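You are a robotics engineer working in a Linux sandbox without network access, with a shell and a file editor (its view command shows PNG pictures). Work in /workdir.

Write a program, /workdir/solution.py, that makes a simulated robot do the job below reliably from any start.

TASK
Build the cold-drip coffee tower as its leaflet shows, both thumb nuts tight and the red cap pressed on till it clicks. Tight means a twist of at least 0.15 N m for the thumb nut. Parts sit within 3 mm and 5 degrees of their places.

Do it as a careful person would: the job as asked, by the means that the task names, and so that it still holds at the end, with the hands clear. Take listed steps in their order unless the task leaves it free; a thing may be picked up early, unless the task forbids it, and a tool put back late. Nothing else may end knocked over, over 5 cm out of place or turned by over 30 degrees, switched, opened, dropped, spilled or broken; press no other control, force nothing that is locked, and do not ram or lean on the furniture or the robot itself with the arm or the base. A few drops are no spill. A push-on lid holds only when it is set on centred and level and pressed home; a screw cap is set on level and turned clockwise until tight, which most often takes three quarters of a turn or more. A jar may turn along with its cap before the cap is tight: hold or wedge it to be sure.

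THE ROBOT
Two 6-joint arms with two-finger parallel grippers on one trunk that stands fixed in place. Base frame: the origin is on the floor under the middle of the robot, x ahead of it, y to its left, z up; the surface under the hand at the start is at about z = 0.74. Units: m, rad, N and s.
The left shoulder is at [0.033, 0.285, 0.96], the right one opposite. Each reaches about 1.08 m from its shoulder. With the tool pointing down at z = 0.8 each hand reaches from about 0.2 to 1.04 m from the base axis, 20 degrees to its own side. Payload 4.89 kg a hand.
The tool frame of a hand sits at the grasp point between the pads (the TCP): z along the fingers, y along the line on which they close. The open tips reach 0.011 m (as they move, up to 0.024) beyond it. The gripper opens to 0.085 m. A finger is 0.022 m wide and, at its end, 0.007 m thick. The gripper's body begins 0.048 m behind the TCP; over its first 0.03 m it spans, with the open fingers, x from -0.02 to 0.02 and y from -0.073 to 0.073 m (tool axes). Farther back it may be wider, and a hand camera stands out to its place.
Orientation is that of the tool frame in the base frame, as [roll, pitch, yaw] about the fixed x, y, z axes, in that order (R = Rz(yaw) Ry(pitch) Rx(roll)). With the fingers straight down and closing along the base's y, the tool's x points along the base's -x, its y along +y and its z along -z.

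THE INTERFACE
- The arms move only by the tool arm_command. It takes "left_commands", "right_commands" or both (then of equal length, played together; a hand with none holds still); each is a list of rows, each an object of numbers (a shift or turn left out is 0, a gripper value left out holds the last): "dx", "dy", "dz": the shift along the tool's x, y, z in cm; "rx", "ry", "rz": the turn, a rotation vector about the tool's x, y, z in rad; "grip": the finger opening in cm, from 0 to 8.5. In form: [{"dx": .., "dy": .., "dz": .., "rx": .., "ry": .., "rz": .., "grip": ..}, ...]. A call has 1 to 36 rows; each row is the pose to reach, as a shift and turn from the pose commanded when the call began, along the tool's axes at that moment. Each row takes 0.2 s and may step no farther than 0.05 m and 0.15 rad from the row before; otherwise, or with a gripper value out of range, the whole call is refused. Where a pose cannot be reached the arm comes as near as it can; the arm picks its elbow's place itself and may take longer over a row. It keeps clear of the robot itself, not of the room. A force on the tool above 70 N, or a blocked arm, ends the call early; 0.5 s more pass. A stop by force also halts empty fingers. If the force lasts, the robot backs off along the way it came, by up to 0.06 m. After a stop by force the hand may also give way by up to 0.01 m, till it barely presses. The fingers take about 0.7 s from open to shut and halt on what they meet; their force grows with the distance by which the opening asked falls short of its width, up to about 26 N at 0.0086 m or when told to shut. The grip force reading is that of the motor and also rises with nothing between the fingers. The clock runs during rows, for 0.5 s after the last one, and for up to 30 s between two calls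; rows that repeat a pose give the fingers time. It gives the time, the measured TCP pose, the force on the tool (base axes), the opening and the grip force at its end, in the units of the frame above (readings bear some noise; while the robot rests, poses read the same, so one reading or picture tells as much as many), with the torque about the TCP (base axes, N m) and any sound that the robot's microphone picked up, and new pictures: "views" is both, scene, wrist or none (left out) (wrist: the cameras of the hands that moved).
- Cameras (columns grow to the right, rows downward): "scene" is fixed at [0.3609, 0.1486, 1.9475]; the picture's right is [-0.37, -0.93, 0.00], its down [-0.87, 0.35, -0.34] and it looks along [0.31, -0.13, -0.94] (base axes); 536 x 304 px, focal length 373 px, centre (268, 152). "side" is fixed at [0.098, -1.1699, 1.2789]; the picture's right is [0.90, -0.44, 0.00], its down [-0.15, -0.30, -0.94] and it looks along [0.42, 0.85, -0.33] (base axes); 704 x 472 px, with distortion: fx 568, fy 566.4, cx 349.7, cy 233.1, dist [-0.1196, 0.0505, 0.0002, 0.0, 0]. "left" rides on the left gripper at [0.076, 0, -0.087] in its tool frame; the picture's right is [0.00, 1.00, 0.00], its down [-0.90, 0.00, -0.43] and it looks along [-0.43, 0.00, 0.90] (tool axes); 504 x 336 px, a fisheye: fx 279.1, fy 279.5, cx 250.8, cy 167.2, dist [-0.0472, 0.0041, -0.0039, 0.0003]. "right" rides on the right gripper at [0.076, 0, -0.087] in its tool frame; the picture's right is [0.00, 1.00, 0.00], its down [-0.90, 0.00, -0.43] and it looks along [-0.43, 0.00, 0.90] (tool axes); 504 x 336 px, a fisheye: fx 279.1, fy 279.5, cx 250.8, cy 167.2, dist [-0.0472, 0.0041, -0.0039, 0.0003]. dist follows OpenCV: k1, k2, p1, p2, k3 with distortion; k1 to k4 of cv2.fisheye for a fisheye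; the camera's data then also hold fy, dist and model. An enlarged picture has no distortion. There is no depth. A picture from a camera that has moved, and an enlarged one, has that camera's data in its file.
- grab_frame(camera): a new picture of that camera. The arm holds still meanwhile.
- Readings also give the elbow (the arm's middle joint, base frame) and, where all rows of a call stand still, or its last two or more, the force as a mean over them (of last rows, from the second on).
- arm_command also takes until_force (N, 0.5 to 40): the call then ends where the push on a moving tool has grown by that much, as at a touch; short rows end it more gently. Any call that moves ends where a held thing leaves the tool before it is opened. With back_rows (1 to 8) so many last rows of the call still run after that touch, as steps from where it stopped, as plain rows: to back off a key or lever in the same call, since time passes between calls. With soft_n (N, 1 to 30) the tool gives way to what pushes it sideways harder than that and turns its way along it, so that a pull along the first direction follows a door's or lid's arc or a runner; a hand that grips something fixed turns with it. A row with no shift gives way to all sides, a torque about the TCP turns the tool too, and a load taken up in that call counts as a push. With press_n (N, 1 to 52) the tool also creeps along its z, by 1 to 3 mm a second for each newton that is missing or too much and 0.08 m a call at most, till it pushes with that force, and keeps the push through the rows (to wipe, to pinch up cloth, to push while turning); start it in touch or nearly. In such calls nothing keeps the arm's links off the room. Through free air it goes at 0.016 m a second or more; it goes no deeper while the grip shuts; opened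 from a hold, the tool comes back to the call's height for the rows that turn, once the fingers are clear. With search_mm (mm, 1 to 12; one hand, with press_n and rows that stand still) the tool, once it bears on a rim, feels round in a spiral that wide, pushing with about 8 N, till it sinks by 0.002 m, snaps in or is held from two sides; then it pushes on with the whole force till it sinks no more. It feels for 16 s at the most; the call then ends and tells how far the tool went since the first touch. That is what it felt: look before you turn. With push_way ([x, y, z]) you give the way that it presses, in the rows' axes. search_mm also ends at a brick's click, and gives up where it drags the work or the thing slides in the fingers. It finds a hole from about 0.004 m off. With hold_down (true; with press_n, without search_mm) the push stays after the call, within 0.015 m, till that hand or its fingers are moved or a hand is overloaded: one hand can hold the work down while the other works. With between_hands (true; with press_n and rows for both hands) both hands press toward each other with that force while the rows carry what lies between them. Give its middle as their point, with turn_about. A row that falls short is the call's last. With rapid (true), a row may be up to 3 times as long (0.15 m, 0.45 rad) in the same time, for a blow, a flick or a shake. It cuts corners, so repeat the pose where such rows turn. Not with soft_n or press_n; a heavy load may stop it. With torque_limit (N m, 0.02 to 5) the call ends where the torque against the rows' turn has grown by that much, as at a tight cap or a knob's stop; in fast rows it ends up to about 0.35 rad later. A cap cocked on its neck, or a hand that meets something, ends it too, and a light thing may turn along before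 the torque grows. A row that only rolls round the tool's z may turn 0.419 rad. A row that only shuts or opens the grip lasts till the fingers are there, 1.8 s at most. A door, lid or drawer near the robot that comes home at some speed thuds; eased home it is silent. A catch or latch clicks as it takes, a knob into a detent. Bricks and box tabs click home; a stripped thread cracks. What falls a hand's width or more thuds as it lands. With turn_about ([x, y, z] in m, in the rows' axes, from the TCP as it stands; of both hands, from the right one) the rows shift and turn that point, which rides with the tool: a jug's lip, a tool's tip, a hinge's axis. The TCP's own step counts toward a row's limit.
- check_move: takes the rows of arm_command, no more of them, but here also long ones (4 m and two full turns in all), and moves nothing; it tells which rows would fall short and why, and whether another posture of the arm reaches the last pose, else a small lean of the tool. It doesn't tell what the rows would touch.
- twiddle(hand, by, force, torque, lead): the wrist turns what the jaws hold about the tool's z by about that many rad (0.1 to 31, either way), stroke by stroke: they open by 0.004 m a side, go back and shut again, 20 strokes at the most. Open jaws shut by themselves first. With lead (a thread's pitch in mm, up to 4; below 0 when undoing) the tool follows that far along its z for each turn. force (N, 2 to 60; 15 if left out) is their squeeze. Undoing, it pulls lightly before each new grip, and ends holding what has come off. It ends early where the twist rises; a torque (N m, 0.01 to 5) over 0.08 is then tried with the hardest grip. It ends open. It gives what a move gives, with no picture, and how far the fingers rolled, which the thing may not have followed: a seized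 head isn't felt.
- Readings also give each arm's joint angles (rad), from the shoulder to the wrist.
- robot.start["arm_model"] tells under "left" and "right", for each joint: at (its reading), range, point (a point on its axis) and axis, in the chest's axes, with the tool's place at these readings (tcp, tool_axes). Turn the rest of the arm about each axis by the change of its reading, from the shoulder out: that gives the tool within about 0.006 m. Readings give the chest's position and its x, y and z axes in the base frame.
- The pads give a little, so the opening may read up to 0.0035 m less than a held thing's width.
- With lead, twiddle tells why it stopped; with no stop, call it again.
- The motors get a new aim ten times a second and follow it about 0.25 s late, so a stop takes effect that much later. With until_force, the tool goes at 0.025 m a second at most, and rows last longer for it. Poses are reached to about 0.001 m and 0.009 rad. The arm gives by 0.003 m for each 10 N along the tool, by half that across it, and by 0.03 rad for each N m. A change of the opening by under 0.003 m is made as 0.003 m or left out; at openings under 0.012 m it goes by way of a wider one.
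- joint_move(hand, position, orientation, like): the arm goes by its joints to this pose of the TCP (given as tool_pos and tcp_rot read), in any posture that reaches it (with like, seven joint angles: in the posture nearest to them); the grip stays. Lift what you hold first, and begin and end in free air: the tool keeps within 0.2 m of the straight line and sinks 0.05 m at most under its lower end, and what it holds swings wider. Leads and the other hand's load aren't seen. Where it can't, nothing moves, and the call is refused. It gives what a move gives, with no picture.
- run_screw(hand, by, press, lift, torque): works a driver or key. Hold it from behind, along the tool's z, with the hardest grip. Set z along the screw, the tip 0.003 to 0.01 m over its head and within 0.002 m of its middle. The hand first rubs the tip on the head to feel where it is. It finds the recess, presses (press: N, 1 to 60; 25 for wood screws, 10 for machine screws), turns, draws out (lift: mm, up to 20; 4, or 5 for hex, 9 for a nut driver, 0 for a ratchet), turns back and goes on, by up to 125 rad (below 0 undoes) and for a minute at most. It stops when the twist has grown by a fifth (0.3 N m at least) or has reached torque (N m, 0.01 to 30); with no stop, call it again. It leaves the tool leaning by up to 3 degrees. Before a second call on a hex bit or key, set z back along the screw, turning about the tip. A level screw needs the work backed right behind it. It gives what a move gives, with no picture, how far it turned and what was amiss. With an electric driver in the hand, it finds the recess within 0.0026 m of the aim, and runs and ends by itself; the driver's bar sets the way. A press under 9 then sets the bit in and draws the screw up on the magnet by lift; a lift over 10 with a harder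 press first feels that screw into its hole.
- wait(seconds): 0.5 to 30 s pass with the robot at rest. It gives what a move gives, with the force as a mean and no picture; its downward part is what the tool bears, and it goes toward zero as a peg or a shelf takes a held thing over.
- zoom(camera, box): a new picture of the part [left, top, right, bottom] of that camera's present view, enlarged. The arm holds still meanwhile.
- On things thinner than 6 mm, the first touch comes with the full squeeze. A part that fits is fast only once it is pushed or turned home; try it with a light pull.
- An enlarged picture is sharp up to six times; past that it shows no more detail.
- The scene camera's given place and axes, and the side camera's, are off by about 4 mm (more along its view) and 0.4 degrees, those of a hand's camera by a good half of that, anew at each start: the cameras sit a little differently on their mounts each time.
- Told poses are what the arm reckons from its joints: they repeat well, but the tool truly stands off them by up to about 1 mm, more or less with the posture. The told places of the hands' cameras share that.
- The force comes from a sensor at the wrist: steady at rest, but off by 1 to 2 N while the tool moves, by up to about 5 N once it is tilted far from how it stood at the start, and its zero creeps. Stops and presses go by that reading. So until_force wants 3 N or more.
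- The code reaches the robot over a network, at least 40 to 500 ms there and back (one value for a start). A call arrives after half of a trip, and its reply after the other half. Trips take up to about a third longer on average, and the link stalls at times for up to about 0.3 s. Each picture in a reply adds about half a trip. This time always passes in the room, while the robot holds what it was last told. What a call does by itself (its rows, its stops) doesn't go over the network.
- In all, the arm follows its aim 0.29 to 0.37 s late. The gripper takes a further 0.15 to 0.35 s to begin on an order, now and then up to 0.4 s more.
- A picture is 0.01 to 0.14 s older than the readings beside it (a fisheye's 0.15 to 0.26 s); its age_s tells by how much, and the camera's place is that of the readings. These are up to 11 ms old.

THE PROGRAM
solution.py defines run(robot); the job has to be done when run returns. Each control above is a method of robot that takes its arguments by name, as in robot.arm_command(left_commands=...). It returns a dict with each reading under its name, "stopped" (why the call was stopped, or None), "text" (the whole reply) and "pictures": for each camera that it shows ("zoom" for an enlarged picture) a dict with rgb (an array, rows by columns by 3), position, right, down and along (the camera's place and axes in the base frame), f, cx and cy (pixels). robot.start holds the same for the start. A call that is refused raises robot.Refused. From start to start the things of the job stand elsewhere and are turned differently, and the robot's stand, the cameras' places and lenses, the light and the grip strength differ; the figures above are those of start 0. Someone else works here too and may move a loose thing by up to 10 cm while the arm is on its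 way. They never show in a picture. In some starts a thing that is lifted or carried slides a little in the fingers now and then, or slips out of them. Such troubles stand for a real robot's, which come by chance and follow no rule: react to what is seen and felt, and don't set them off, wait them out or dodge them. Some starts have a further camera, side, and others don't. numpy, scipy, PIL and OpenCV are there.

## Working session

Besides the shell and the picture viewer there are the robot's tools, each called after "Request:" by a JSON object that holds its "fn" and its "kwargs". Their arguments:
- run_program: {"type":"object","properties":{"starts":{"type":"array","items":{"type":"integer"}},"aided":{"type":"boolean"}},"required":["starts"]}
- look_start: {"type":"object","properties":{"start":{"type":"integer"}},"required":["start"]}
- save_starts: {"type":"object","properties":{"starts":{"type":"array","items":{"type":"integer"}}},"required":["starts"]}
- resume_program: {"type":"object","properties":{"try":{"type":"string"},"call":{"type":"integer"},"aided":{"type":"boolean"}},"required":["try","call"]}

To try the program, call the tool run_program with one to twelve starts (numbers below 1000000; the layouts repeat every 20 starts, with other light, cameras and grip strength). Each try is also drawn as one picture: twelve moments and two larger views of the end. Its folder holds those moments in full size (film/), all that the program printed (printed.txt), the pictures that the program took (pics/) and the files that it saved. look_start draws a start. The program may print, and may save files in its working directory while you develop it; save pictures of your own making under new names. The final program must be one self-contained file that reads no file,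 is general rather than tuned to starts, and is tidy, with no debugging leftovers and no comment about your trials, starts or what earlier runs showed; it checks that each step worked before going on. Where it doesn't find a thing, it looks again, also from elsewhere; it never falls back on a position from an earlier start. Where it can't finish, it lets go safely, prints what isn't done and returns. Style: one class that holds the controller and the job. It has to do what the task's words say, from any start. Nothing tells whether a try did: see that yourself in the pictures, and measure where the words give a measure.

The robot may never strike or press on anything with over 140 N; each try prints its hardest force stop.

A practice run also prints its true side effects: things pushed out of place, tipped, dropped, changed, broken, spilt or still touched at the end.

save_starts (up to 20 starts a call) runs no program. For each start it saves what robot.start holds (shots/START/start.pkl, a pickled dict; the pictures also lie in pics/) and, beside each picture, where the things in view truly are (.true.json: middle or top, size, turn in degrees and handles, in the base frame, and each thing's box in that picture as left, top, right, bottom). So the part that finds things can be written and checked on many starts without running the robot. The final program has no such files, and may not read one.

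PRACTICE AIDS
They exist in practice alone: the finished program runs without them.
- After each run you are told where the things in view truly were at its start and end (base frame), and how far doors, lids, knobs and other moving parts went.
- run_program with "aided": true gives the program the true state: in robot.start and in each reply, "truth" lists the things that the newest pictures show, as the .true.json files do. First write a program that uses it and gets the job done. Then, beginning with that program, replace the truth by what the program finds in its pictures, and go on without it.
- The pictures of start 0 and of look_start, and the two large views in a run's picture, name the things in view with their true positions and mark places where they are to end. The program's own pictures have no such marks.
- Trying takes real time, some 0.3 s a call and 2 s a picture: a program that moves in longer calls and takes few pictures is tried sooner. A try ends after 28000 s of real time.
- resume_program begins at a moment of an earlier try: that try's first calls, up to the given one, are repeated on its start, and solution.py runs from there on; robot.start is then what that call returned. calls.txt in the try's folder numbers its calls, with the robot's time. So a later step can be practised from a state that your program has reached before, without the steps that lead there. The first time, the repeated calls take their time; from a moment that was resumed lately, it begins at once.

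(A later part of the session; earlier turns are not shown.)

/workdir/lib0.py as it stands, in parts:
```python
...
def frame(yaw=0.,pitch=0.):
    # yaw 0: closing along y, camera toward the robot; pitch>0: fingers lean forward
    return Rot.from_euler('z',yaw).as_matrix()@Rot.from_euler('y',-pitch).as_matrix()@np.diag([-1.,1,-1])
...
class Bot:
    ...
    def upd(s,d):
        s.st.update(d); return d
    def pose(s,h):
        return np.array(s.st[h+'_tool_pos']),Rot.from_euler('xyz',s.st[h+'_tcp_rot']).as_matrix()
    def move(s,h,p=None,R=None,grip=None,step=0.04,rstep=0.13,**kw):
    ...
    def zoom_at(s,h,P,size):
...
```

View /workdir/pics/m.png

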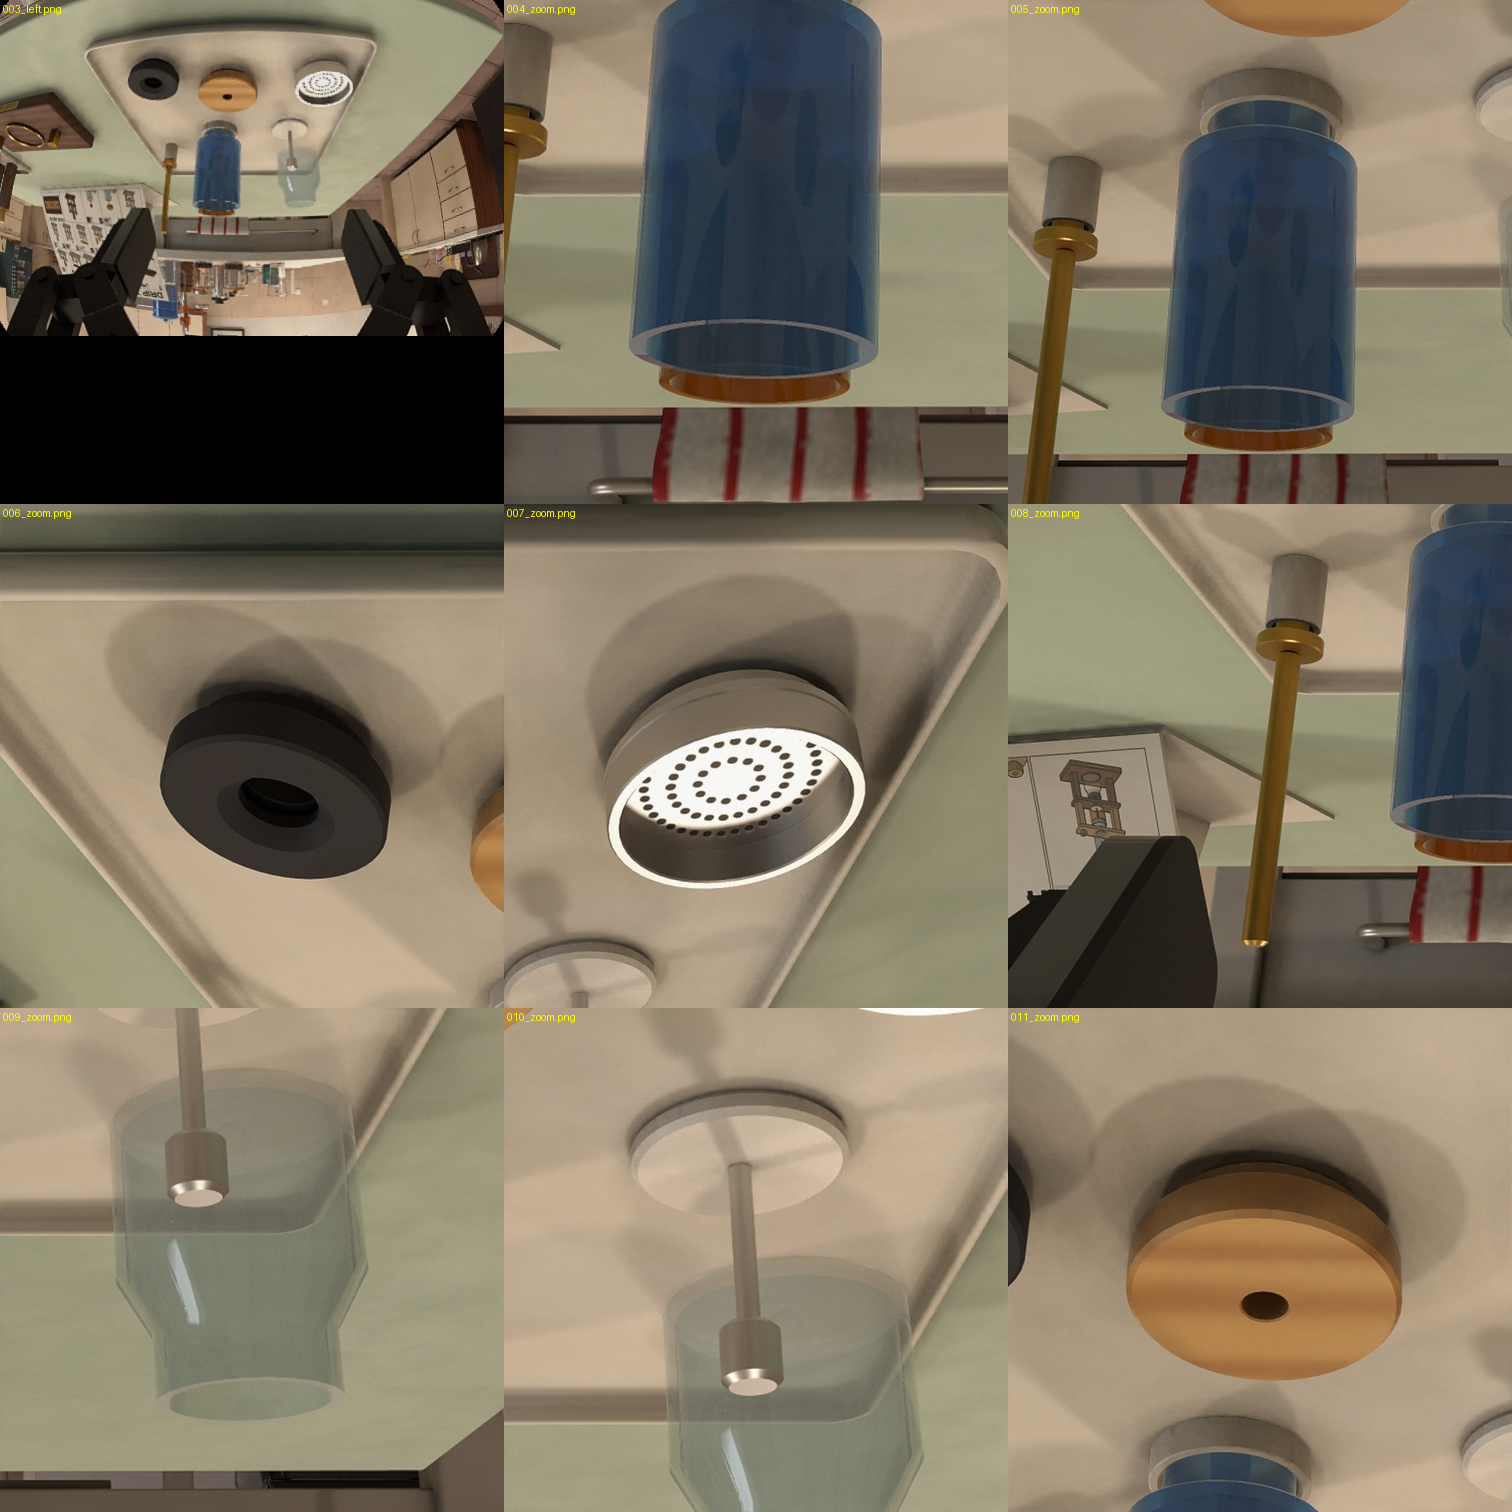

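View /workdir/pics/m2.png

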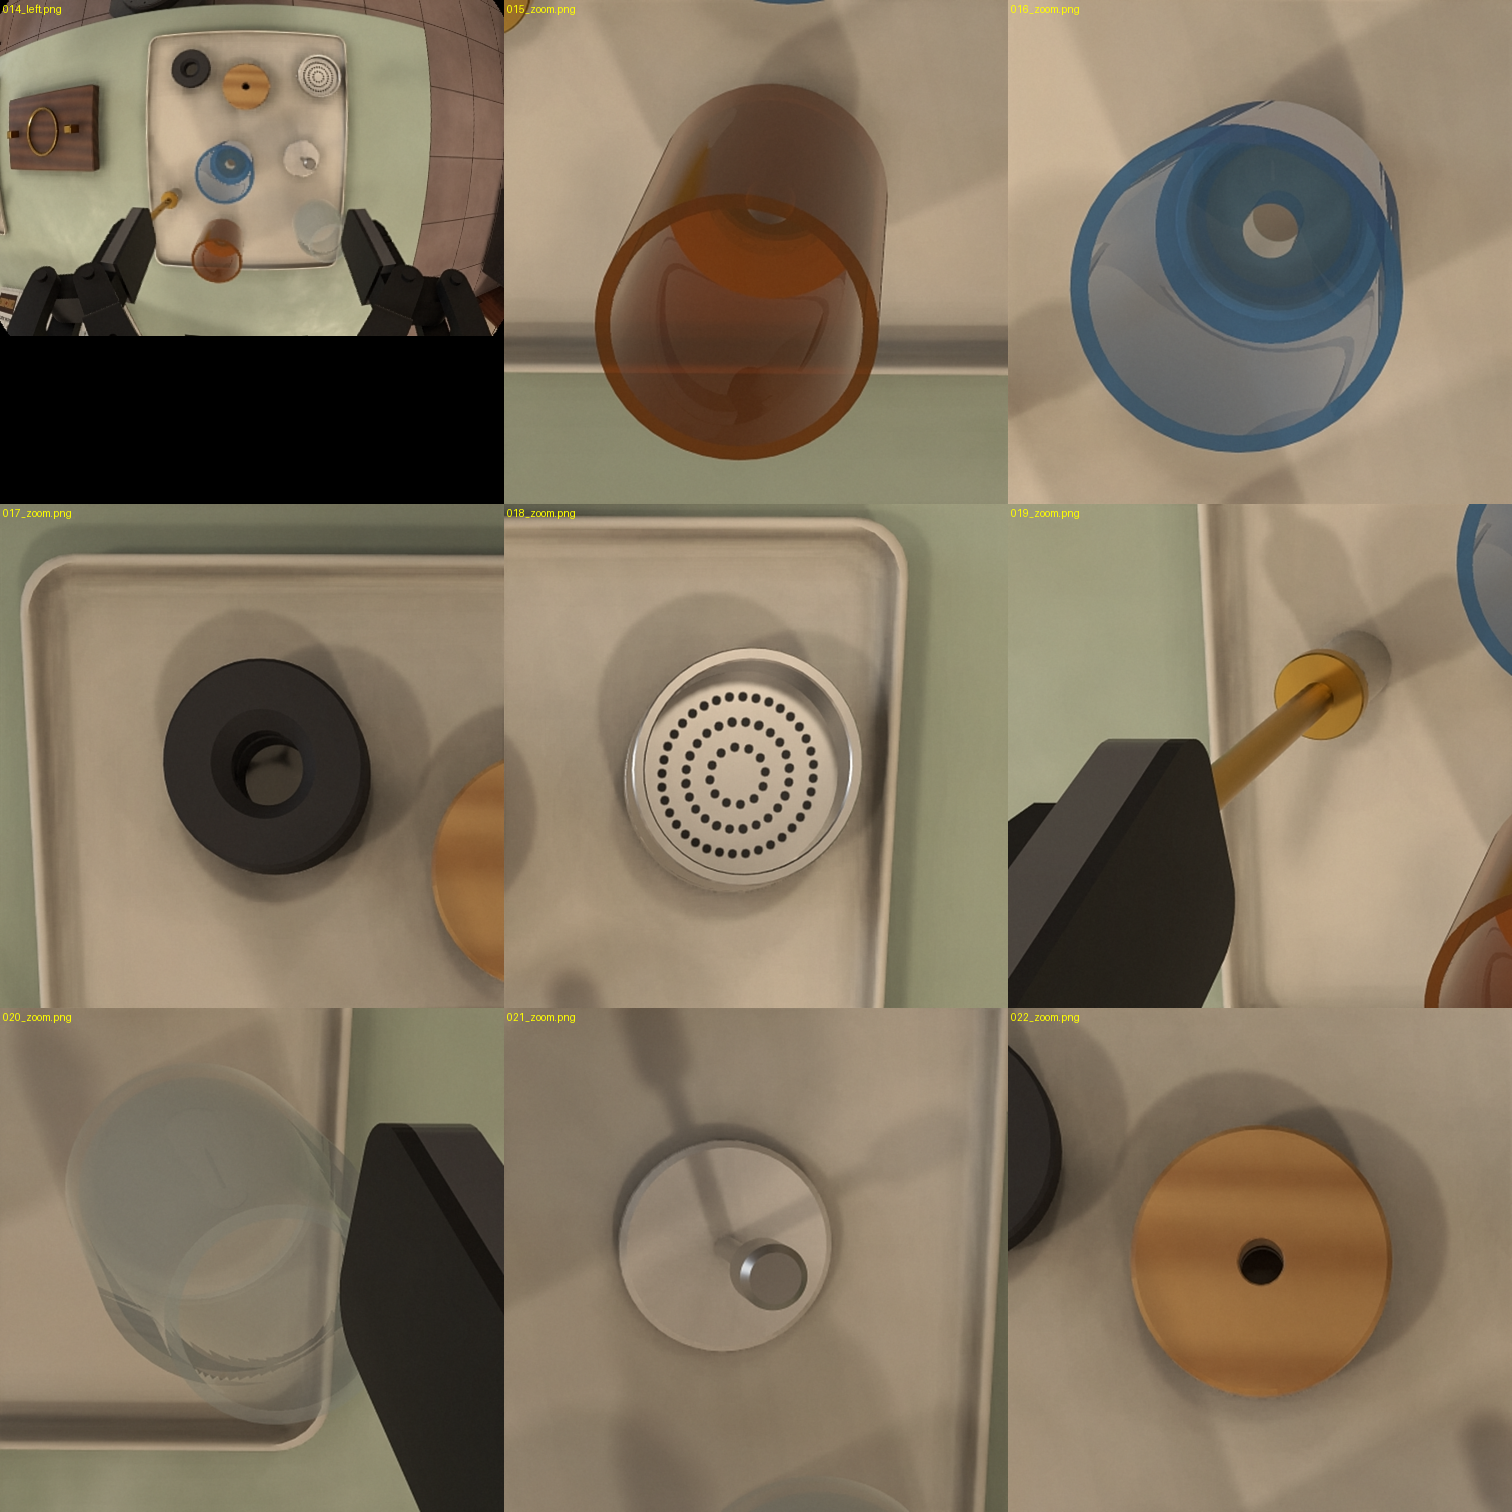

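View /workdir/pics/m3.png

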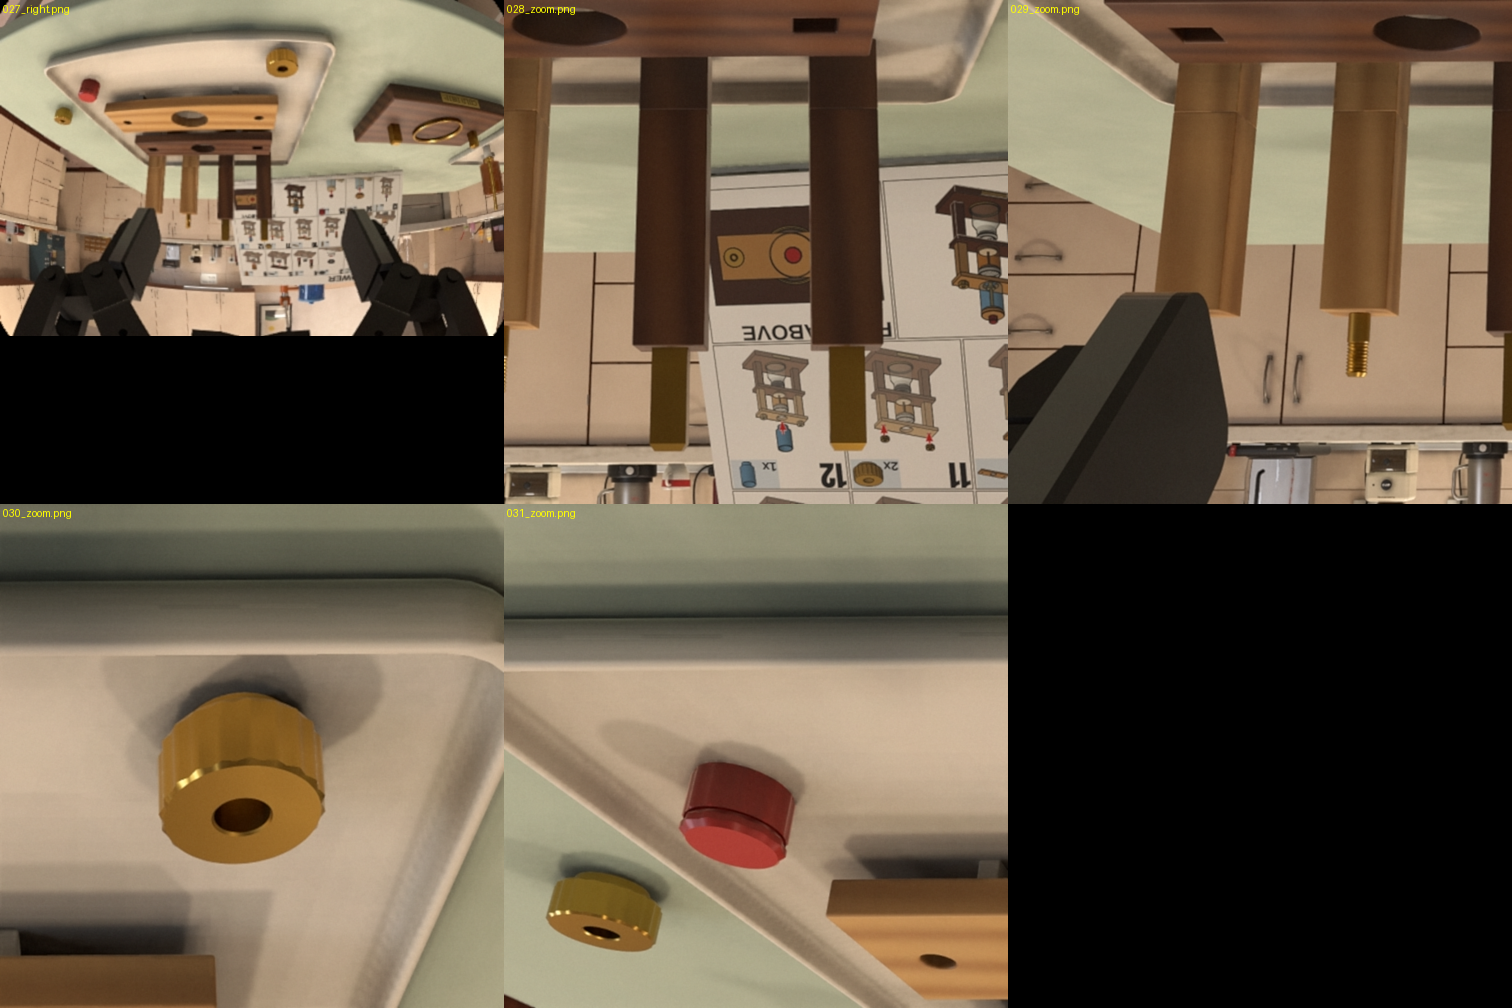

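```bash
cd /workdir; python3 - <<'E'
import pickle,numpy as np
from scipy.spatial.transform import Rotation as Rot
np.set_printoptions(precision=4,suppress=True,linewidth=200)
for s in range(0,20,2):
    d=pickle.load(open(f'shots/{s}/start.pkl','rb'))
    for h in('left','right'):
        p=np.array(d[h+'_tool_pos']);R=Rot.from_euler('xyz',d[h+'_tcp_rot']).as_matrix();c=d['pictures'][h]
        print(s,h,p,R.T@(c['position']-p),R.T@c['along'],R.T@c['right'],c['f'],c['cx'],c['cy'],c['dist'],c['rgb'].shape,d['chest position'] if h=='left' else '')
E
cat lib0.py > solution.py; cat >> solution.py <<'E'
def run(robot):
    b=Bot(robot); t=time.time(); h='right'
    def L(o,tag=''): print(tag,o['time'],o[h+'_tool_pos'],o[h+'_tcp_rot'],o[h+'_wrist_force'],o[h+'_torque'],o[h+'_grip_width'],o[h+'_grasp_force'],o['stopped'],'|',o['text'].split('chest axes')[1][60:], 'rt %.1f'%(time.time()-t))
    b.move('left',[0.45,0.5,1.05],frame(0,0))
    for P,y in [([0.6,-0.2,0.95],0),([0.7,-0.1,0.9],1.0),([0.63,0.026,0.86],np.pi/2)]:
        L(b.move(h,P,frame(y,0)),'mv'); L(b.upd(robot.wait(seconds=0.5)),'w'); L(b.upd(robot.wait(seconds=1)),'w')
        L(b.move(h,P,frame(y,0)),'cor'); L(b.upd(robot.wait(seconds=1)),'w')
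    for d in (0.0003,0.0003,-0.0003,-0.0003):
        L(b.upd(robot.arm_command(right_commands=[dict(dx=d*100)])),'tiny')
    for g in (8.5,6,4,2.4,0):
        o=b.upd(robot.arm_command(right_commands=[dict(grip=g)],views='wrist')); L(o,'grip')
    b.move(h,grip=0.04)
    b.zoom_at(h,[0.63,0.096,0.76],0.25)
    b.zoom_at(h,[0.63,0.026,0.775],0.06)
    o=b.move(h,[0.63,0.026,0.75],until_force=5);L(o,'down'); print(o['text']); print(o.keys())
    L(b.upd(robot.wait(seconds=1)),'w')
    p,R=b.pose(h)
    L(b.move(h,p+[0,0,0.003]),'up')
    L(b.move(h,grip=0.0),'shut')
    p,R=b.pose(h)
    for i in range(1,5):
        L(b.move(h,p+[0.025*i,0,0],frame(np.pi/2+0.15*i),step=0.005,rstep=0.03),'drag')
    L(b.move(h,grip=0.04),'open')
    p,R=b.pose(h)
    L(b.move(h,p+[0,0,0.1],views='both'))
E
```

```text
0 left [0.5281 0.1889 1.0025] [ 0.0755  0.0005 -0.0874] [-0.4295 -0.0012  0.9031] [-0.0028  1.      0.    ] 279.1 250.8 167.2 [-0.0472  0.0041 -0.0039  0.0003] (336, 504, 3) [0.0001, 0.0001, 0.9599]
0 right [ 0.6455 -0.3426  1.0159] [ 0.0759  0.0004 -0.0877] [-0.4286  0.0002  0.9035] [-0.0003  1.     -0.0004] 279.1 250.8 167.2 [-0.0472  0.0041 -0.0039  0.0003] (336, 504, 3) 
2 left [0.5249 0.1977 1.0256] [ 0.0758 -0.0004 -0.0874] [-0.4311 -0.0005  0.9023] [-0.0031  1.     -0.001 ] 279.1 250.8 167.2 [-0.0472  0.0041 -0.0039  0.0003] (336, 504, 3) [-0.0001, 0.0002, 0.9599]
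2 right [ 0.6727 -0.3624  0.9901] [ 0.0753  0.0005 -0.0876] [-0.4308  0.0005  0.9024] [-0.0031  1.     -0.002 ] 279.1 250.8 167.2 [-0.0472  0.0041 -0.0039  0.0003] (336, 504, 3) 
4 left [0.5292 0.1843 1.0611] [ 0.0756 -0.0006 -0.0875] [-0.431  -0.0005  0.9024] [-0.0001  1.      0.0006] 279.1 250.8 167.2 [-0.0472  0.0041 -0.0039  0.0003] (336, 504, 3) [-0.0, -0.0001, 0.96]
4 right [ 0.6808 -0.2275  1.0191] [ 0.0749  0.0002 -0.0878] [-0.4309  0.0005  0.9024] [-0.0008  1.     -0.001 ] 279.1 250.8 167.2 [-0.0472  0.0041 -0.0039  0.0003] (336, 504, 3) 
6 left [0.5978 0.1443 1.0803] [ 0.0762 -0.0009 -0.0874] [-0.4303 -0.0011  0.9027] [-0.0013  1.      0.0005] 279.1 250.8 167.2 [-0.0472  0.0041 -0.0039  0.0003] (336, 504, 3) [0.0, 0.0, 0.9601]
6 right [ 0.4924 -0.2672  1.0583] [ 0.0752 -0.0009 -0.0881] [-0.4311  0.0005  0.9023] [-0.0006  1.     -0.0008] 279.1 250.8 167.2 [-0.0472  0.0041 -0.0039  0.0003] (336, 504, 3) 
8 left [0.5082 0.2368 1.0626] [ 0.0756  0.0005 -0.0872] [-0.4315 -0.0023  0.902 ] [-0.0015  1.      0.0019] 279.1 250.8 167.2 [-0.0472  0.0041 -0.0039  0.0003] (336, 504, 3) [0.0001, -0.0002, 0.96]
8 right [ 0.5337 -0.2701  1.0251] [ 0.0762  0.0004 -0.0878] [-0.431  -0.0011  0.9024] [0.0002 1.     0.0013] 279.1 250.8 167.2 [-0.0472  0.0041 -0.0039  0.0003] (336, 504, 3) 
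10 left [0.645  0.1736 1.0056] [ 0.0754 -0.0005 -0.0875] [-0.43   -0.0001  0.9028] [-0.0002  1.      0.    ] 279.1 250.8 167.2 [-0.0472  0.0041 -0.0039  0.0003] (336, 504, 3) [0.0, 0.0001, 0.96]
10 right [ 0.6157 -0.4282  1.0546] [ 0.0749  0.0001 -0.0877] [-0.4298  0.0013  0.9029] [ 0.0001  1.     -0.0013] 279.1 250.8 167.2 [-0.0472  0.0041 -0.0039  0.0003] (336, 504, 3) 
12 left [0.6303 0.2701 0.9889] [ 0.0752 -0.0003 -0.0877] [-0.4305 -0.002   0.9026] [0.0017 1.     0.0031] 279.1 250.8 167.2 [-0.0472  0.0041 -0.0039  0.0003] (336, 504, 3) [0.0001, 0.0, 0.9601]
12 right [ 0.6061 -0.2049  1.0803] [ 0.0754  0.0002 -0.088 ] [-0.4309 -0.0006  0.9024] [0.0015 1.     0.0013] 279.1 250.8 167.2 [-0.0472  0.0041 -0.0039  0.0003] (336, 504, 3) 
14 left [0.538  0.159  0.9867] [ 0.0752 -0.0001 -0.0878] [-0.4294 -0.0008  0.9032] [-0.0012  1.      0.0001] 279.1 250.8 167.2 [-0.0472  0.0041 -0.0039  0.0003] (336, 504, 3) [0.0002, -0.0, 0.9599]
14 right [ 0.6094 -0.4702  1.064 ] [ 0.0756  0.0011 -0.088 ] [-0.429  -0.0001  0.9033] [-0.0003  1.     -0.0001] 279.1 250.8 167.2 [-0.0472  0.0041 -0.0039  0.0003] (336, 504, 3) 
16 left [0.5955 0.247  1.0785] [ 0.0756  0.0007 -0.0873] [-0.4316 -0.0012  0.9021] [0.0012 1.     0.0019] 279.1 250.8 167.2 [-0.0472  0.0041 -0.0039  0.0003] (336, 504, 3) [-0.0, 0.0, 0.96]
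16 right [ 0.6102 -0.2584  1.039 ] [ 0.0766  0.     -0.0881] [-0.4313 -0.001   0.9022] [0.0007 1.     0.0014] 279.1 250.8 167.2 [-0.0472  0.0041 -0.0039  0.0003] (336, 504, 3) 
18 left [0.6405 0.3279 1.0648] [ 0.0761  0.0008 -0.0877] [-0.4304 -0.      0.9026] [-0.0015  1.     -0.0006] 279.1 250.8 167.2 [-0.0472  0.0041 -0.0039  0.0003] (336, 504, 3) [0.0, 0.0, 0.9598]
18 right [ 0.6621 -0.2851  1.036 ] [ 0.0762 -0.0007 -0.0878] [-0.4317  0.0019  0.902 ] [ 0.0005  1.     -0.0018] 279.1 250.8 167.2 [-0.0472  0.0041 -0.0039  0.0003] (336, 504, 3) 
```

Request:
{"fn": "run_program", "kwargs": {"starts": [2]}}

```text
start 2: the program crashed; ended at 37 s after 27 calls; force stops 0; side effects: none; picture: runs/005_start2/film.png
truly, at the start (base frame, m): drip tower base middle [0.63, 0.096, 0.763], turned -90.0 degrees; small carafe middle [0.762, 0.511, 0.784], turned -57.0 degrees; drip collar middle [0.56, 0.345, 0.753], turned -90.0 degrees; lower post middle [0.79, -0.13, 0.815], turned -90.0 degrees; upper post middle [0.79, -0.25, 0.805], turned -90.0 degrees; lower post middle [0.79, -0.19, 0.815], turned -90.0 degrees; upper post middle [0.79, -0.31, 0.805], turned -90.0 degrees; dark shelf middle [0.71, -0.215, 0.758], turned -90.0 degrees; pale shelf middle [0.618, -0.215, 0.758], turned -90.0 degrees; amber grounds glass middle [0.778, 0.385, 0.788], turned -90.0 degrees; stone filter middle [0.675, 0.487, 0.773], turned -90.0 degrees; drip spreader middle [0.569, 0.507, 0.754], turned 128.0 degrees; blue water glass middle [0.68, 0.397, 0.795], turned -90.0 degrees; drip valve middle [0.725, 0.32, 0.809], turned -90.0 degrees; tank lid middle [0.585, 0.415, 0.753], turned -90.0 degrees; thumb nut middle [0.536, -0.124, 0.752], turned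 -44.0 degrees
truly, at the end (base frame, m): drip tower base middle [0.63, 0.096, 0.763], turned -90.0 degrees; small carafe middle [0.762, 0.511, 0.784], turned -57.0 degrees; drip collar middle [0.56, 0.345, 0.753], turned -90.0 degrees; lower post middle [0.79, -0.13, 0.815], turned -90.0 degrees; upper post middle [0.79, -0.25, 0.805], turned -90.0 degrees; lower post middle [0.79, -0.19, 0.815], turned -90.0 degrees; upper post middle [0.79, -0.31, 0.805], turned -90.0 degrees; dark shelf middle [0.71, -0.215, 0.758], turned -90.0 degrees; pale shelf middle [0.618, -0.215, 0.758], turned -90.0 degrees; amber grounds glass middle [0.778, 0.385, 0.788], turned -90.0 degrees; stone filter middle [0.675, 0.487, 0.773], turned -90.0 degrees; drip spreader middle [0.569, 0.507, 0.754], turned 128.0 degrees; blue water glass middle [0.68, 0.397, 0.795], turned -90.0 degrees; drip valve middle [0.725, 0.32, 0.809], turned -90.0 degrees; tank lid middle [0.585, 0.415, 0.753], turned -90.0 degrees; thumb nut middle [0.536, -0.124, 0.752], turned -44.0 degrees
 |  rt 11.5
mv 18.9 [0.6295, 0.0255, 0.8596] [3.142, 0.0, -1.573] [-0.2, 0.1, 0.4] [-0.01, -0.05, 0.01] 0.0853 0.1 None |  rt 12.8
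w 20.1 [0.6294, 0.0256, 0.8595] [3.142, 0.0, -1.573] [0.1, 0.2, 0.1] [-0.02, 0.0, 0.01] 0.0853 0.0 None |  rt 13.5
w 21.7 [0.6294, 0.0256, 0.8595] [3.142, 0.0, -1.573] [-0.2, 0.1, 0.2] [-0.01, -0.04, 0.02] 0.0853 0.0 None |  rt 14.5
cor 22.7 [0.6306, 0.026, 0.8604] [3.142, 0.0, -1.573] [0.0, 0.2, 0.2] [-0.03, 0.01, 0.01] 0.0853 0.0 None |  rt 15.2
w 24.4 [0.6306, 0.026, 0.8604] [3.142, 0.0, -1.573] [0.0, 0.4, 0.1] [-0.05, -0.01, 0.01] 0.0853 0.1 None |  rt 16.4
tiny 25.4 [0.6305, 0.026, 0.8604] [3.142, 0.0, -1.573] [0.1, 0.2, 0.1] [-0.03, 0.0, 0.01] 0.0853 0.0 None |  rt 17.0
tiny 26.4 [0.6305, 0.026, 0.8604] [3.142, 0.0, -1.573] [0.0, 0.3, 0.1] [-0.05, 0.0, 0.01] 0.0853 0.1 None |  rt 17.7
tiny 27.4 [0.6306, 0.026, 0.8604] [3.142, 0.0, -1.573] [0.0, 0.3, 0.0] [-0.03, -0.02, 0.0] 0.0853 0.0 None |  rt 18.3
tiny 28.3 [0.6305, 0.026, 0.8604] [3.142, 0.0, -1.573] [0.1, 0.3, 0.1] [-0.05, 0.01, 0.01] 0.0853 0.1 None |  rt 19.0
grip 29.3 [0.6305, 0.026, 0.8604] [3.142, 0.0, -1.573] [0.0, 0.3, 0.3] [-0.05, -0.01, 0.01] 0.0853 0.1 None |  rt 20.4
grip 30.7 [0.6306, 0.026, 0.8604] [3.142, 0.0, -1.573] [-0.1, 0.3, 0.1] [-0.05, -0.02, 0.02] 0.0605 0.0 None |  rt 21.9
grip 32.4 [0.6305, 0.026, 0.8604] [3.142, 0.0, -1.573] [0.1, 0.6, 0.1] [-0.09, 0.01, 0.01] 0.0405 0.0 None |  rt 23.4
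grip 33.8 [0.6305, 0.026, 0.8604] [3.142, 0.0, -1.573] [0.1, 0.4, 0.3] [-0.05, 0.01, 0.01] 0.0245 0.1 None |  rt 24.9
grip 35.4 [0.6305, 0.026, 0.8604] [3.142, 0.0, -1.573] [0.1, 0.4, 0.1] [-0.05, 0.01, 0.01] 0.0 24.4 None |  rt 26.5
Traceback (most recent call last):
  File "solution.py", line 55, in run
    b.zoom_at(h,[0.63,0.096,0.76],0.25)
    ~~~~~~~~~^^^^^^^^^^^^^^^^^^^^^^^^^^
  File "solution.py", line 42, in zoom_at
    return s.r.zoom(camera=h,box=[float(u-w),float(v-w),float(u+w),float(v+w)])['pictures']['zoom']
           ~~~~~~~~^^^^^^^^^^^^^^^^^^^^^^^^^^^^^^^^^^^^^^^^^^^^^^^^^^^^^^^^^^^^
Refused: 374.6221316974517 is not a number from 0 to 336
```

```bash
cd /workdir; head -20 runs/005_start2/printed.txt | cut -c1-150
python3 - <<'E'
s=open('lib0.py').read()
s=s.replace("box=[float(u-w),float(v-w),float(u+w),float(v+w)]","box=[float(max(0,u-w)),float(max(0,v-w)),float(min(504,u+w)),float(min(336,v+w))]")
open('lib0.py','w').write(s)
E
cat lib0.py > solution.py; cat >> solution.py <<'E'
def run(robot):
    b=Bot(robot); t=time.time(); h='right'
    def L(o,tag=''): print(tag,o['time'],o[h+'_tool_pos'],o[h+'_tcp_rot'],o[h+'_wrist_force'],o[h+'_torque'],o[h+'_grip_width'],o[h+'_grasp_force'],o['stopped'],'|',o['text'].split('chest axes')[1][60:], 'rt %.1f'%(time.time()-t))
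    b.move(h,grip=0.04)
    b.zoom_at(h,[0.63,0.096,0.76],0.25)
    b.zoom_at(h,[0.63,0.026,0.775],0.06)
    o=b.move(h,[0.63,0.026,0.75],until_force=5);L(o,'down'); print(o['text']); print(o.keys())
    L(b.upd(robot.wait(seconds=1)),'w')
    p,R=b.pose(h)
    L(b.move(h,p+[0,0,0.003]),'up')
    L(b.move(h,grip=0.0),'shut')
    p,R=b.pose(h)
    for i in range(1,5):
        L(b.move(h,p+[0.025*i,0,0],frame(np.pi/2+0.15*i),step=0.005,rstep=0.03),'drag')
    L(b.move(h,grip=0.04),'open')
    p,R=b.pose(h)
    L(b.move(h,p+[0,0,0.1],views='both'))
E
```

```text
mv 4.2 [0.6004, -0.1999, 0.9502] [-3.138, -0.002, -3.14] [-0.2, 0.3, 0.1] [-0.02, -0.04, 0.01] 0.0853 0.1 None |  rt 2.8
w 5.3 [0.6005, -0.2001, 0.9501] [-3.142, -0.002, -3.138] [0.0, -0.1, 0.3] [0.01, -0.03, 0.01] 0.0853 0.0 None |  rt 3.6
w 6.9 [0.6005, -0.2001, 0.9501] [-3.142, -0.002, -3.14] [0.0, 0.0, 0.3] [0.01, -0.02, 0.01] 0.0853 0.1 None |  rt 4.7
cor 7.8 [0.6005, -0.2001, 0.9501] [-3.142, -0.002, -3.138] [-0.1, 0.0, 0.3] [0.0, -0.02, 0.01] 0.0853 0.1 None |  rt 5.3
w 9.4 [0.6005, -0.2001, 0.9501] [-3.142, -0.002, -3.138] [-0.1, -0.2, 0.2] [0.03, -0.03, 0.01] 0.0853 0.1 None |  rt 6.3
mv 11.8 [0.7002, -0.1005, 0.9001] [-3.14, -0.002, -2.152] [-0.3, 0.0, -0.2] [0.0, -0.07, 0.03] 0.0853 0.2 None | , 1.0]] rt 8.0
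w 13.0 [0.7001, -0.1007, 0.9003] [-3.14, 0.0, -2.152] [-0.2, -0.1, -0.1] [0.0, -0.05, 0.02] 0.0853 0.0 None |  rt 8.8
w 14.6 [0.7001, -0.1007, 0.9003] [-3.14, 0.0, -2.152] [-0.4, 0.0, -0.1] [-0.01, -0.07, 0.03] 0.0853 0.0 None |  rt 9.8
cor 15.6 [0.7002, -0.0994, 0.9001] [-3.14, 0.0, -2.138] [-0.2, 0.0, -0.1] [0.0, -0.05, 0.01] 0.0853 0.1 None |  rt 10.4
w 17.2 [0.7002, -0.0994, 0.9001] [-3.14, 0.0, -2.138] [-0.1, -0.1, -0.2] [-0.01, -0.03, 0.01] 0.0853 0.0 None |  rt 11.5
mv 18.9 [0.6295, 0.0255, 0.8596] [3.142, 0.0, -1.573] [-0.2, 0.1, 0.4] [-0.01, -0.05, 0.01] 0.0853 0.1 None |  rt 12.8
w 20.1 [0.6294, 0.0256, 0.8595] [3.142, 0.0, -1.573] [0.1, 0.2, 0.1] [-0.02, 0.0, 0.01] 0.0853 0.0 None |  rt 13.5
w 21.7 [0.6294, 0.0256, 0.8595] [3.142, 0.0, -1.573] [-0.2, 0.1, 0.2] [-0.01, -0.04, 0.02] 0.0853 0.0 None |  rt 14.5
cor 22.7 [0.6306, 0.026, 0.8604] [3.142, 0.0, -1.573] [0.0, 0.2, 0.2] [-0.03, 0.01, 0.01] 0.0853 0.0 None |  rt 15.2
w 24.4 [0.6306, 0.026, 0.8604] [3.142, 0.0, -1.573] [0.0, 0.4, 0.1] [-0.05, -0.01, 0.01] 0.0853 0.1 None |  rt 16.4
tiny 25.4 [0.6305, 0.026, 0.8604] [3.142, 0.0, -1.573] [0.1, 0.2, 0.1] [-0.03, 0.0, 0.01] 0.0853 0.0 None |  rt 17.0
tiny 26.4 [0.6305, 0.026, 0.8604] [3.142, 0.0, -1.573] [0.0, 0.3, 0.1] [-0.05, 0.0, 0.01] 0.0853 0.1 None |  rt 17.7
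tiny 27.4 [0.6306, 0.026, 0.8604] [3.142, 0.0, -1.573] [0.0, 0.3, 0.0] [-0.03, -0.02, 0.0] 0.0853 0.0 None |  rt 18.3
tiny 28.3 [0.6305, 0.026, 0.8604] [3.142, 0.0, -1.573] [0.1, 0.3, 0.1] [-0.05, 0.01, 0.01] 0.0853 0.1 None |  rt 19.0
grip 29.3 [0.6305, 0.026, 0.8604] [3.142, 0.0, -1.573] [0.0, 0.3, 0.3] [-0.05, -0.01, 0.01] 0.0853 0.1 None |  rt 20.4
```

Request:
{"fn": "resume_program", "kwargs": {"try": "runs/005_start2", "call": 25}}

```text
start 2: the program ran to its end; ended at 56 s after 13 calls; force stops 0; side effects: none; picture: runs/006_start2/film.png
truly, at the start (base frame, m): drip tower base middle [0.63, 0.096, 0.763], turned -90.0 degrees; small carafe middle [0.762, 0.511, 0.784], turned -57.0 degrees; drip collar middle [0.56, 0.345, 0.753], turned -90.0 degrees; lower post middle [0.79, -0.13, 0.815], turned -90.0 degrees; upper post middle [0.79, -0.25, 0.805], turned -90.0 degrees; lower post middle [0.79, -0.19, 0.815], turned -90.0 degrees; upper post middle [0.79, -0.31, 0.805], turned -90.0 degrees; dark shelf middle [0.71, -0.215, 0.758], turned -90.0 degrees; pale shelf middle [0.618, -0.215, 0.758], turned -90.0 degrees; amber grounds glass middle [0.778, 0.385, 0.788], turned -90.0 degrees; stone filter middle [0.675, 0.487, 0.773], turned -90.0 degrees; drip spreader middle [0.569, 0.507, 0.754], turned 128.0 degrees; blue water glass middle [0.68, 0.397, 0.795], turned -90.0 degrees; drip valve middle [0.725, 0.32, 0.809], turned -90.0 degrees; tank lid middle [0.585, 0.415, 0.753], turned -90.0 degrees; thumb nut middle [0.536, -0.124, 0.752], turned -44.0 degrees
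truly, at the end (base frame, m): drip tower base middle [0.691, 0.084, 0.763], turned -56.0 degrees; small carafe middle [0.762, 0.511, 0.784], turned -57.0 degrees; drip collar middle [0.56, 0.345, 0.753], turned -90.0 degrees; lower post middle [0.79, -0.13, 0.815], turned -90.0 degrees; upper post middle [0.79, -0.25, 0.805], turned -90.0 degrees; lower post middle [0.79, -0.19, 0.815], turned -90.0 degrees; upper post middle [0.79, -0.31, 0.805], turned -90.0 degrees; dark shelf middle [0.71, -0.215, 0.758], turned -90.0 degrees; pale shelf middle [0.618, -0.215, 0.758], turned -90.0 degrees; amber grounds glass middle [0.778, 0.385, 0.788], turned -90.0 degrees; stone filter middle [0.675, 0.487, 0.773], turned -90.0 degrees; drip spreader middle [0.569, 0.507, 0.754], turned 128.0 degrees; blue water glass middle [0.68, 0.397, 0.795], turned -90.0 degrees; drip valve middle [0.725, 0.32, 0.809], turned -90.0 degrees; tank lid middle [0.585, 0.415, 0.753], turned -90.0 degrees; thumb nut middle [0.536, -0.124, 0.752], turned -44.0 degrees
 rt 5.5
time: 41.5
left_tool_pos: [0.45, 0.4998, 1.0498]
left_tcp_rot: [-3.142, 0.0, 3.142]
left_wrist_force: [-0.2, 0.2, 0.1]
left_torque: [-0.03, -0.03, 0.01]
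left_grip_width: 0.0853
left_grasp_force: 0.1
left_joint angles: [-0.545, -0.26, 0.0, 2.033, 1.773, 1.571, -0.546]
left_elbow: [-0.0299, 0.357, 1.3711]
right_tool_pos: [0.631, 0.0261, 0.7836]
right_tcp_rot: [-3.142, 0.0, -1.573]
right_wrist_force: [0.1, 0.6, 1.5]
right_torque: [-0.11, -0.02, 0.04]
right_grip_width: 0.04
right_grasp_force: 0.0
right_joint angles: [0.476, 0.782, 0.0, 1.435, 2.217, 1.571, -1.093]
right_elbow: [0.3231, -0.2759, 1.2621]
right joints allow a turn about the tool's z of: [4.014, -1.92]
chest position: [-0.0001, 0.0002, 0.9599]
chest axes: [[1.0, 0.0, 0.0], [0.0, 1.0, 0.0], [0.0, 0.0, 1.0]]
stopped in row 3 (right hand): the force on the tool changed by as much as was asked; the commanded pose now lies on the row's line, as far along as the tool got
dict_keys(['stopped', 'text', 'time', 'left_tool_pos', 'left_tcp_rot', 'left_wrist_force', 'left_torque', 'left_grip_width', 'left_grasp_force', 'left_joint angles', 'left_elbow', 'right_tool_pos', 'right_tcp_rot', 'right_wrist_force', 'right_torque', 'right_grip_width', 'right_grasp_force', 'right_joint angles', 'right_elbow', "right joints allow a turn about the tool's z of", 'chest position', 'chest axes', 'stopped in row 3 (right hand)', 'pictures'])
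w 43.1 [0.6299, 0.0261, 0.7837] [-3.142, 0.0, -1.573] [-0.1, 0.4, 0.1] [-0.04, -0.02, 0.02] 0.04 0.0 None |  rt 7.0
up 44.1 [0.63, 0.0262, 0.787] [-3.14, 0.0, -1.573] [-0.1, 0.6, -0.5] [-0.09, -0.02, 0.0] 0.04 0.0 None |  rt 8.0
shut 45.5 [0.6294, 0.026, 0.7867] [3.14, 0.0, -1.573] [-2.7, 0.6, -0.2] [-0.17, -0.05, 0.01] 0.012 33.7 None |  rt 9.5
drag 47.5 [0.6551, 0.026, 0.7855] [3.14, 0.0, -1.415] [-3.7, 0.0, -0.1] [-0.07, 0.05, -0.02] 0.012 34.0 None |  rt 11.9
drag 49.2 [0.6795, 0.0265, 0.7856] [-3.14, 0.003, -1.274] [-2.2, 3.2, 0.3] [-0.11, 0.11, -0.07] 0.012 33.5 None |  rt 14.4
drag 51.2 [0.7046, 0.0258, 0.7868] [3.14, -0.001, -1.122] [-0.8, 4.2, -1.7] [-0.07, -0.03, -0.15] 0.012 33.4 None | , 1.0]] rt 16.9
drag 53.2 [0.7291, 0.0263, 0.7868] [-3.14, 0.002, -0.971] [-3.2, 3.4, 0.2] [-0.04, 0.04, -0.16] 0.012 33.6 None | , 1.0]] rt 19.5
open 54.7 [0.7292, 0.0263, 0.7888] [-3.14, 0.002, -0.971] [-0.3, 0.7, 0.3] [-0.1, -0.04, 0.01] 0.0395 0.0 None |  rt 21.0
 56.2 [0.7285, 0.0262, 0.8894] [-3.138, 0.002, -0.971] [-0.3, 0.3, -0.1] [-0.05, -0.04, 0.0] 0.0395 0.0 None |  rt 22.9
```

```bash
cd /workdir; cat lib0.py > solution.py; cat >> solution.py <<'E'
def run(robot):
    b=Bot(robot); t=time.time(); h='right'
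    np.set_printoptions(precision=2,suppress=True,linewidth=200)
    b.move(h,[0.68,-0.1,0.95],frame(0.3,0))
    p0,R0=b.pose(h); cmd=np.zeros(3)
    def step(d,n=1,views='none',hold=0):
        nonlocal cmd
        l=R0.T@np.array(d)/10
        rows=[dict(dx=float(l[0]*(i+1)/n),dy=float(l[1]*(i+1)/n),dz=float(l[2]*(i+1)/n)) for i in range(n)]
        o=b.upd(robot.arm_command(right_commands=rows+rows[-1:]*hold,views=views)); cmd=cmd+d
        p,R=b.pose(h); ex=''
        if views!='none':
            c=o['pictures'][h]; ex=(R.T@(c['position']-p)*1000, R.T@c['along']*1000,R.T@c['right']*1000)
        print(cmd,'err',(p-p0)*1000-cmd,'rot',Rot.from_matrix(R@R0.T).as_rotvec()*1000,o[h+'_joint angles'],*ex)
    for i in range(9): step([0,0.25,0])
    for i in range(6): step([0,-0.25,0])
    for i in range(6): step([0.3,0,0])
    for i in range(3): step([0,0,15],2,'wrist'); step([0,0,-15],2,'wrist')
    for i in range(3): step([0,3,0]); step([0,-2.8,0])
    for i in range(3): step([0,0,-5],5)
    print(time.time()-t)
E
```

```text
(no output)
```

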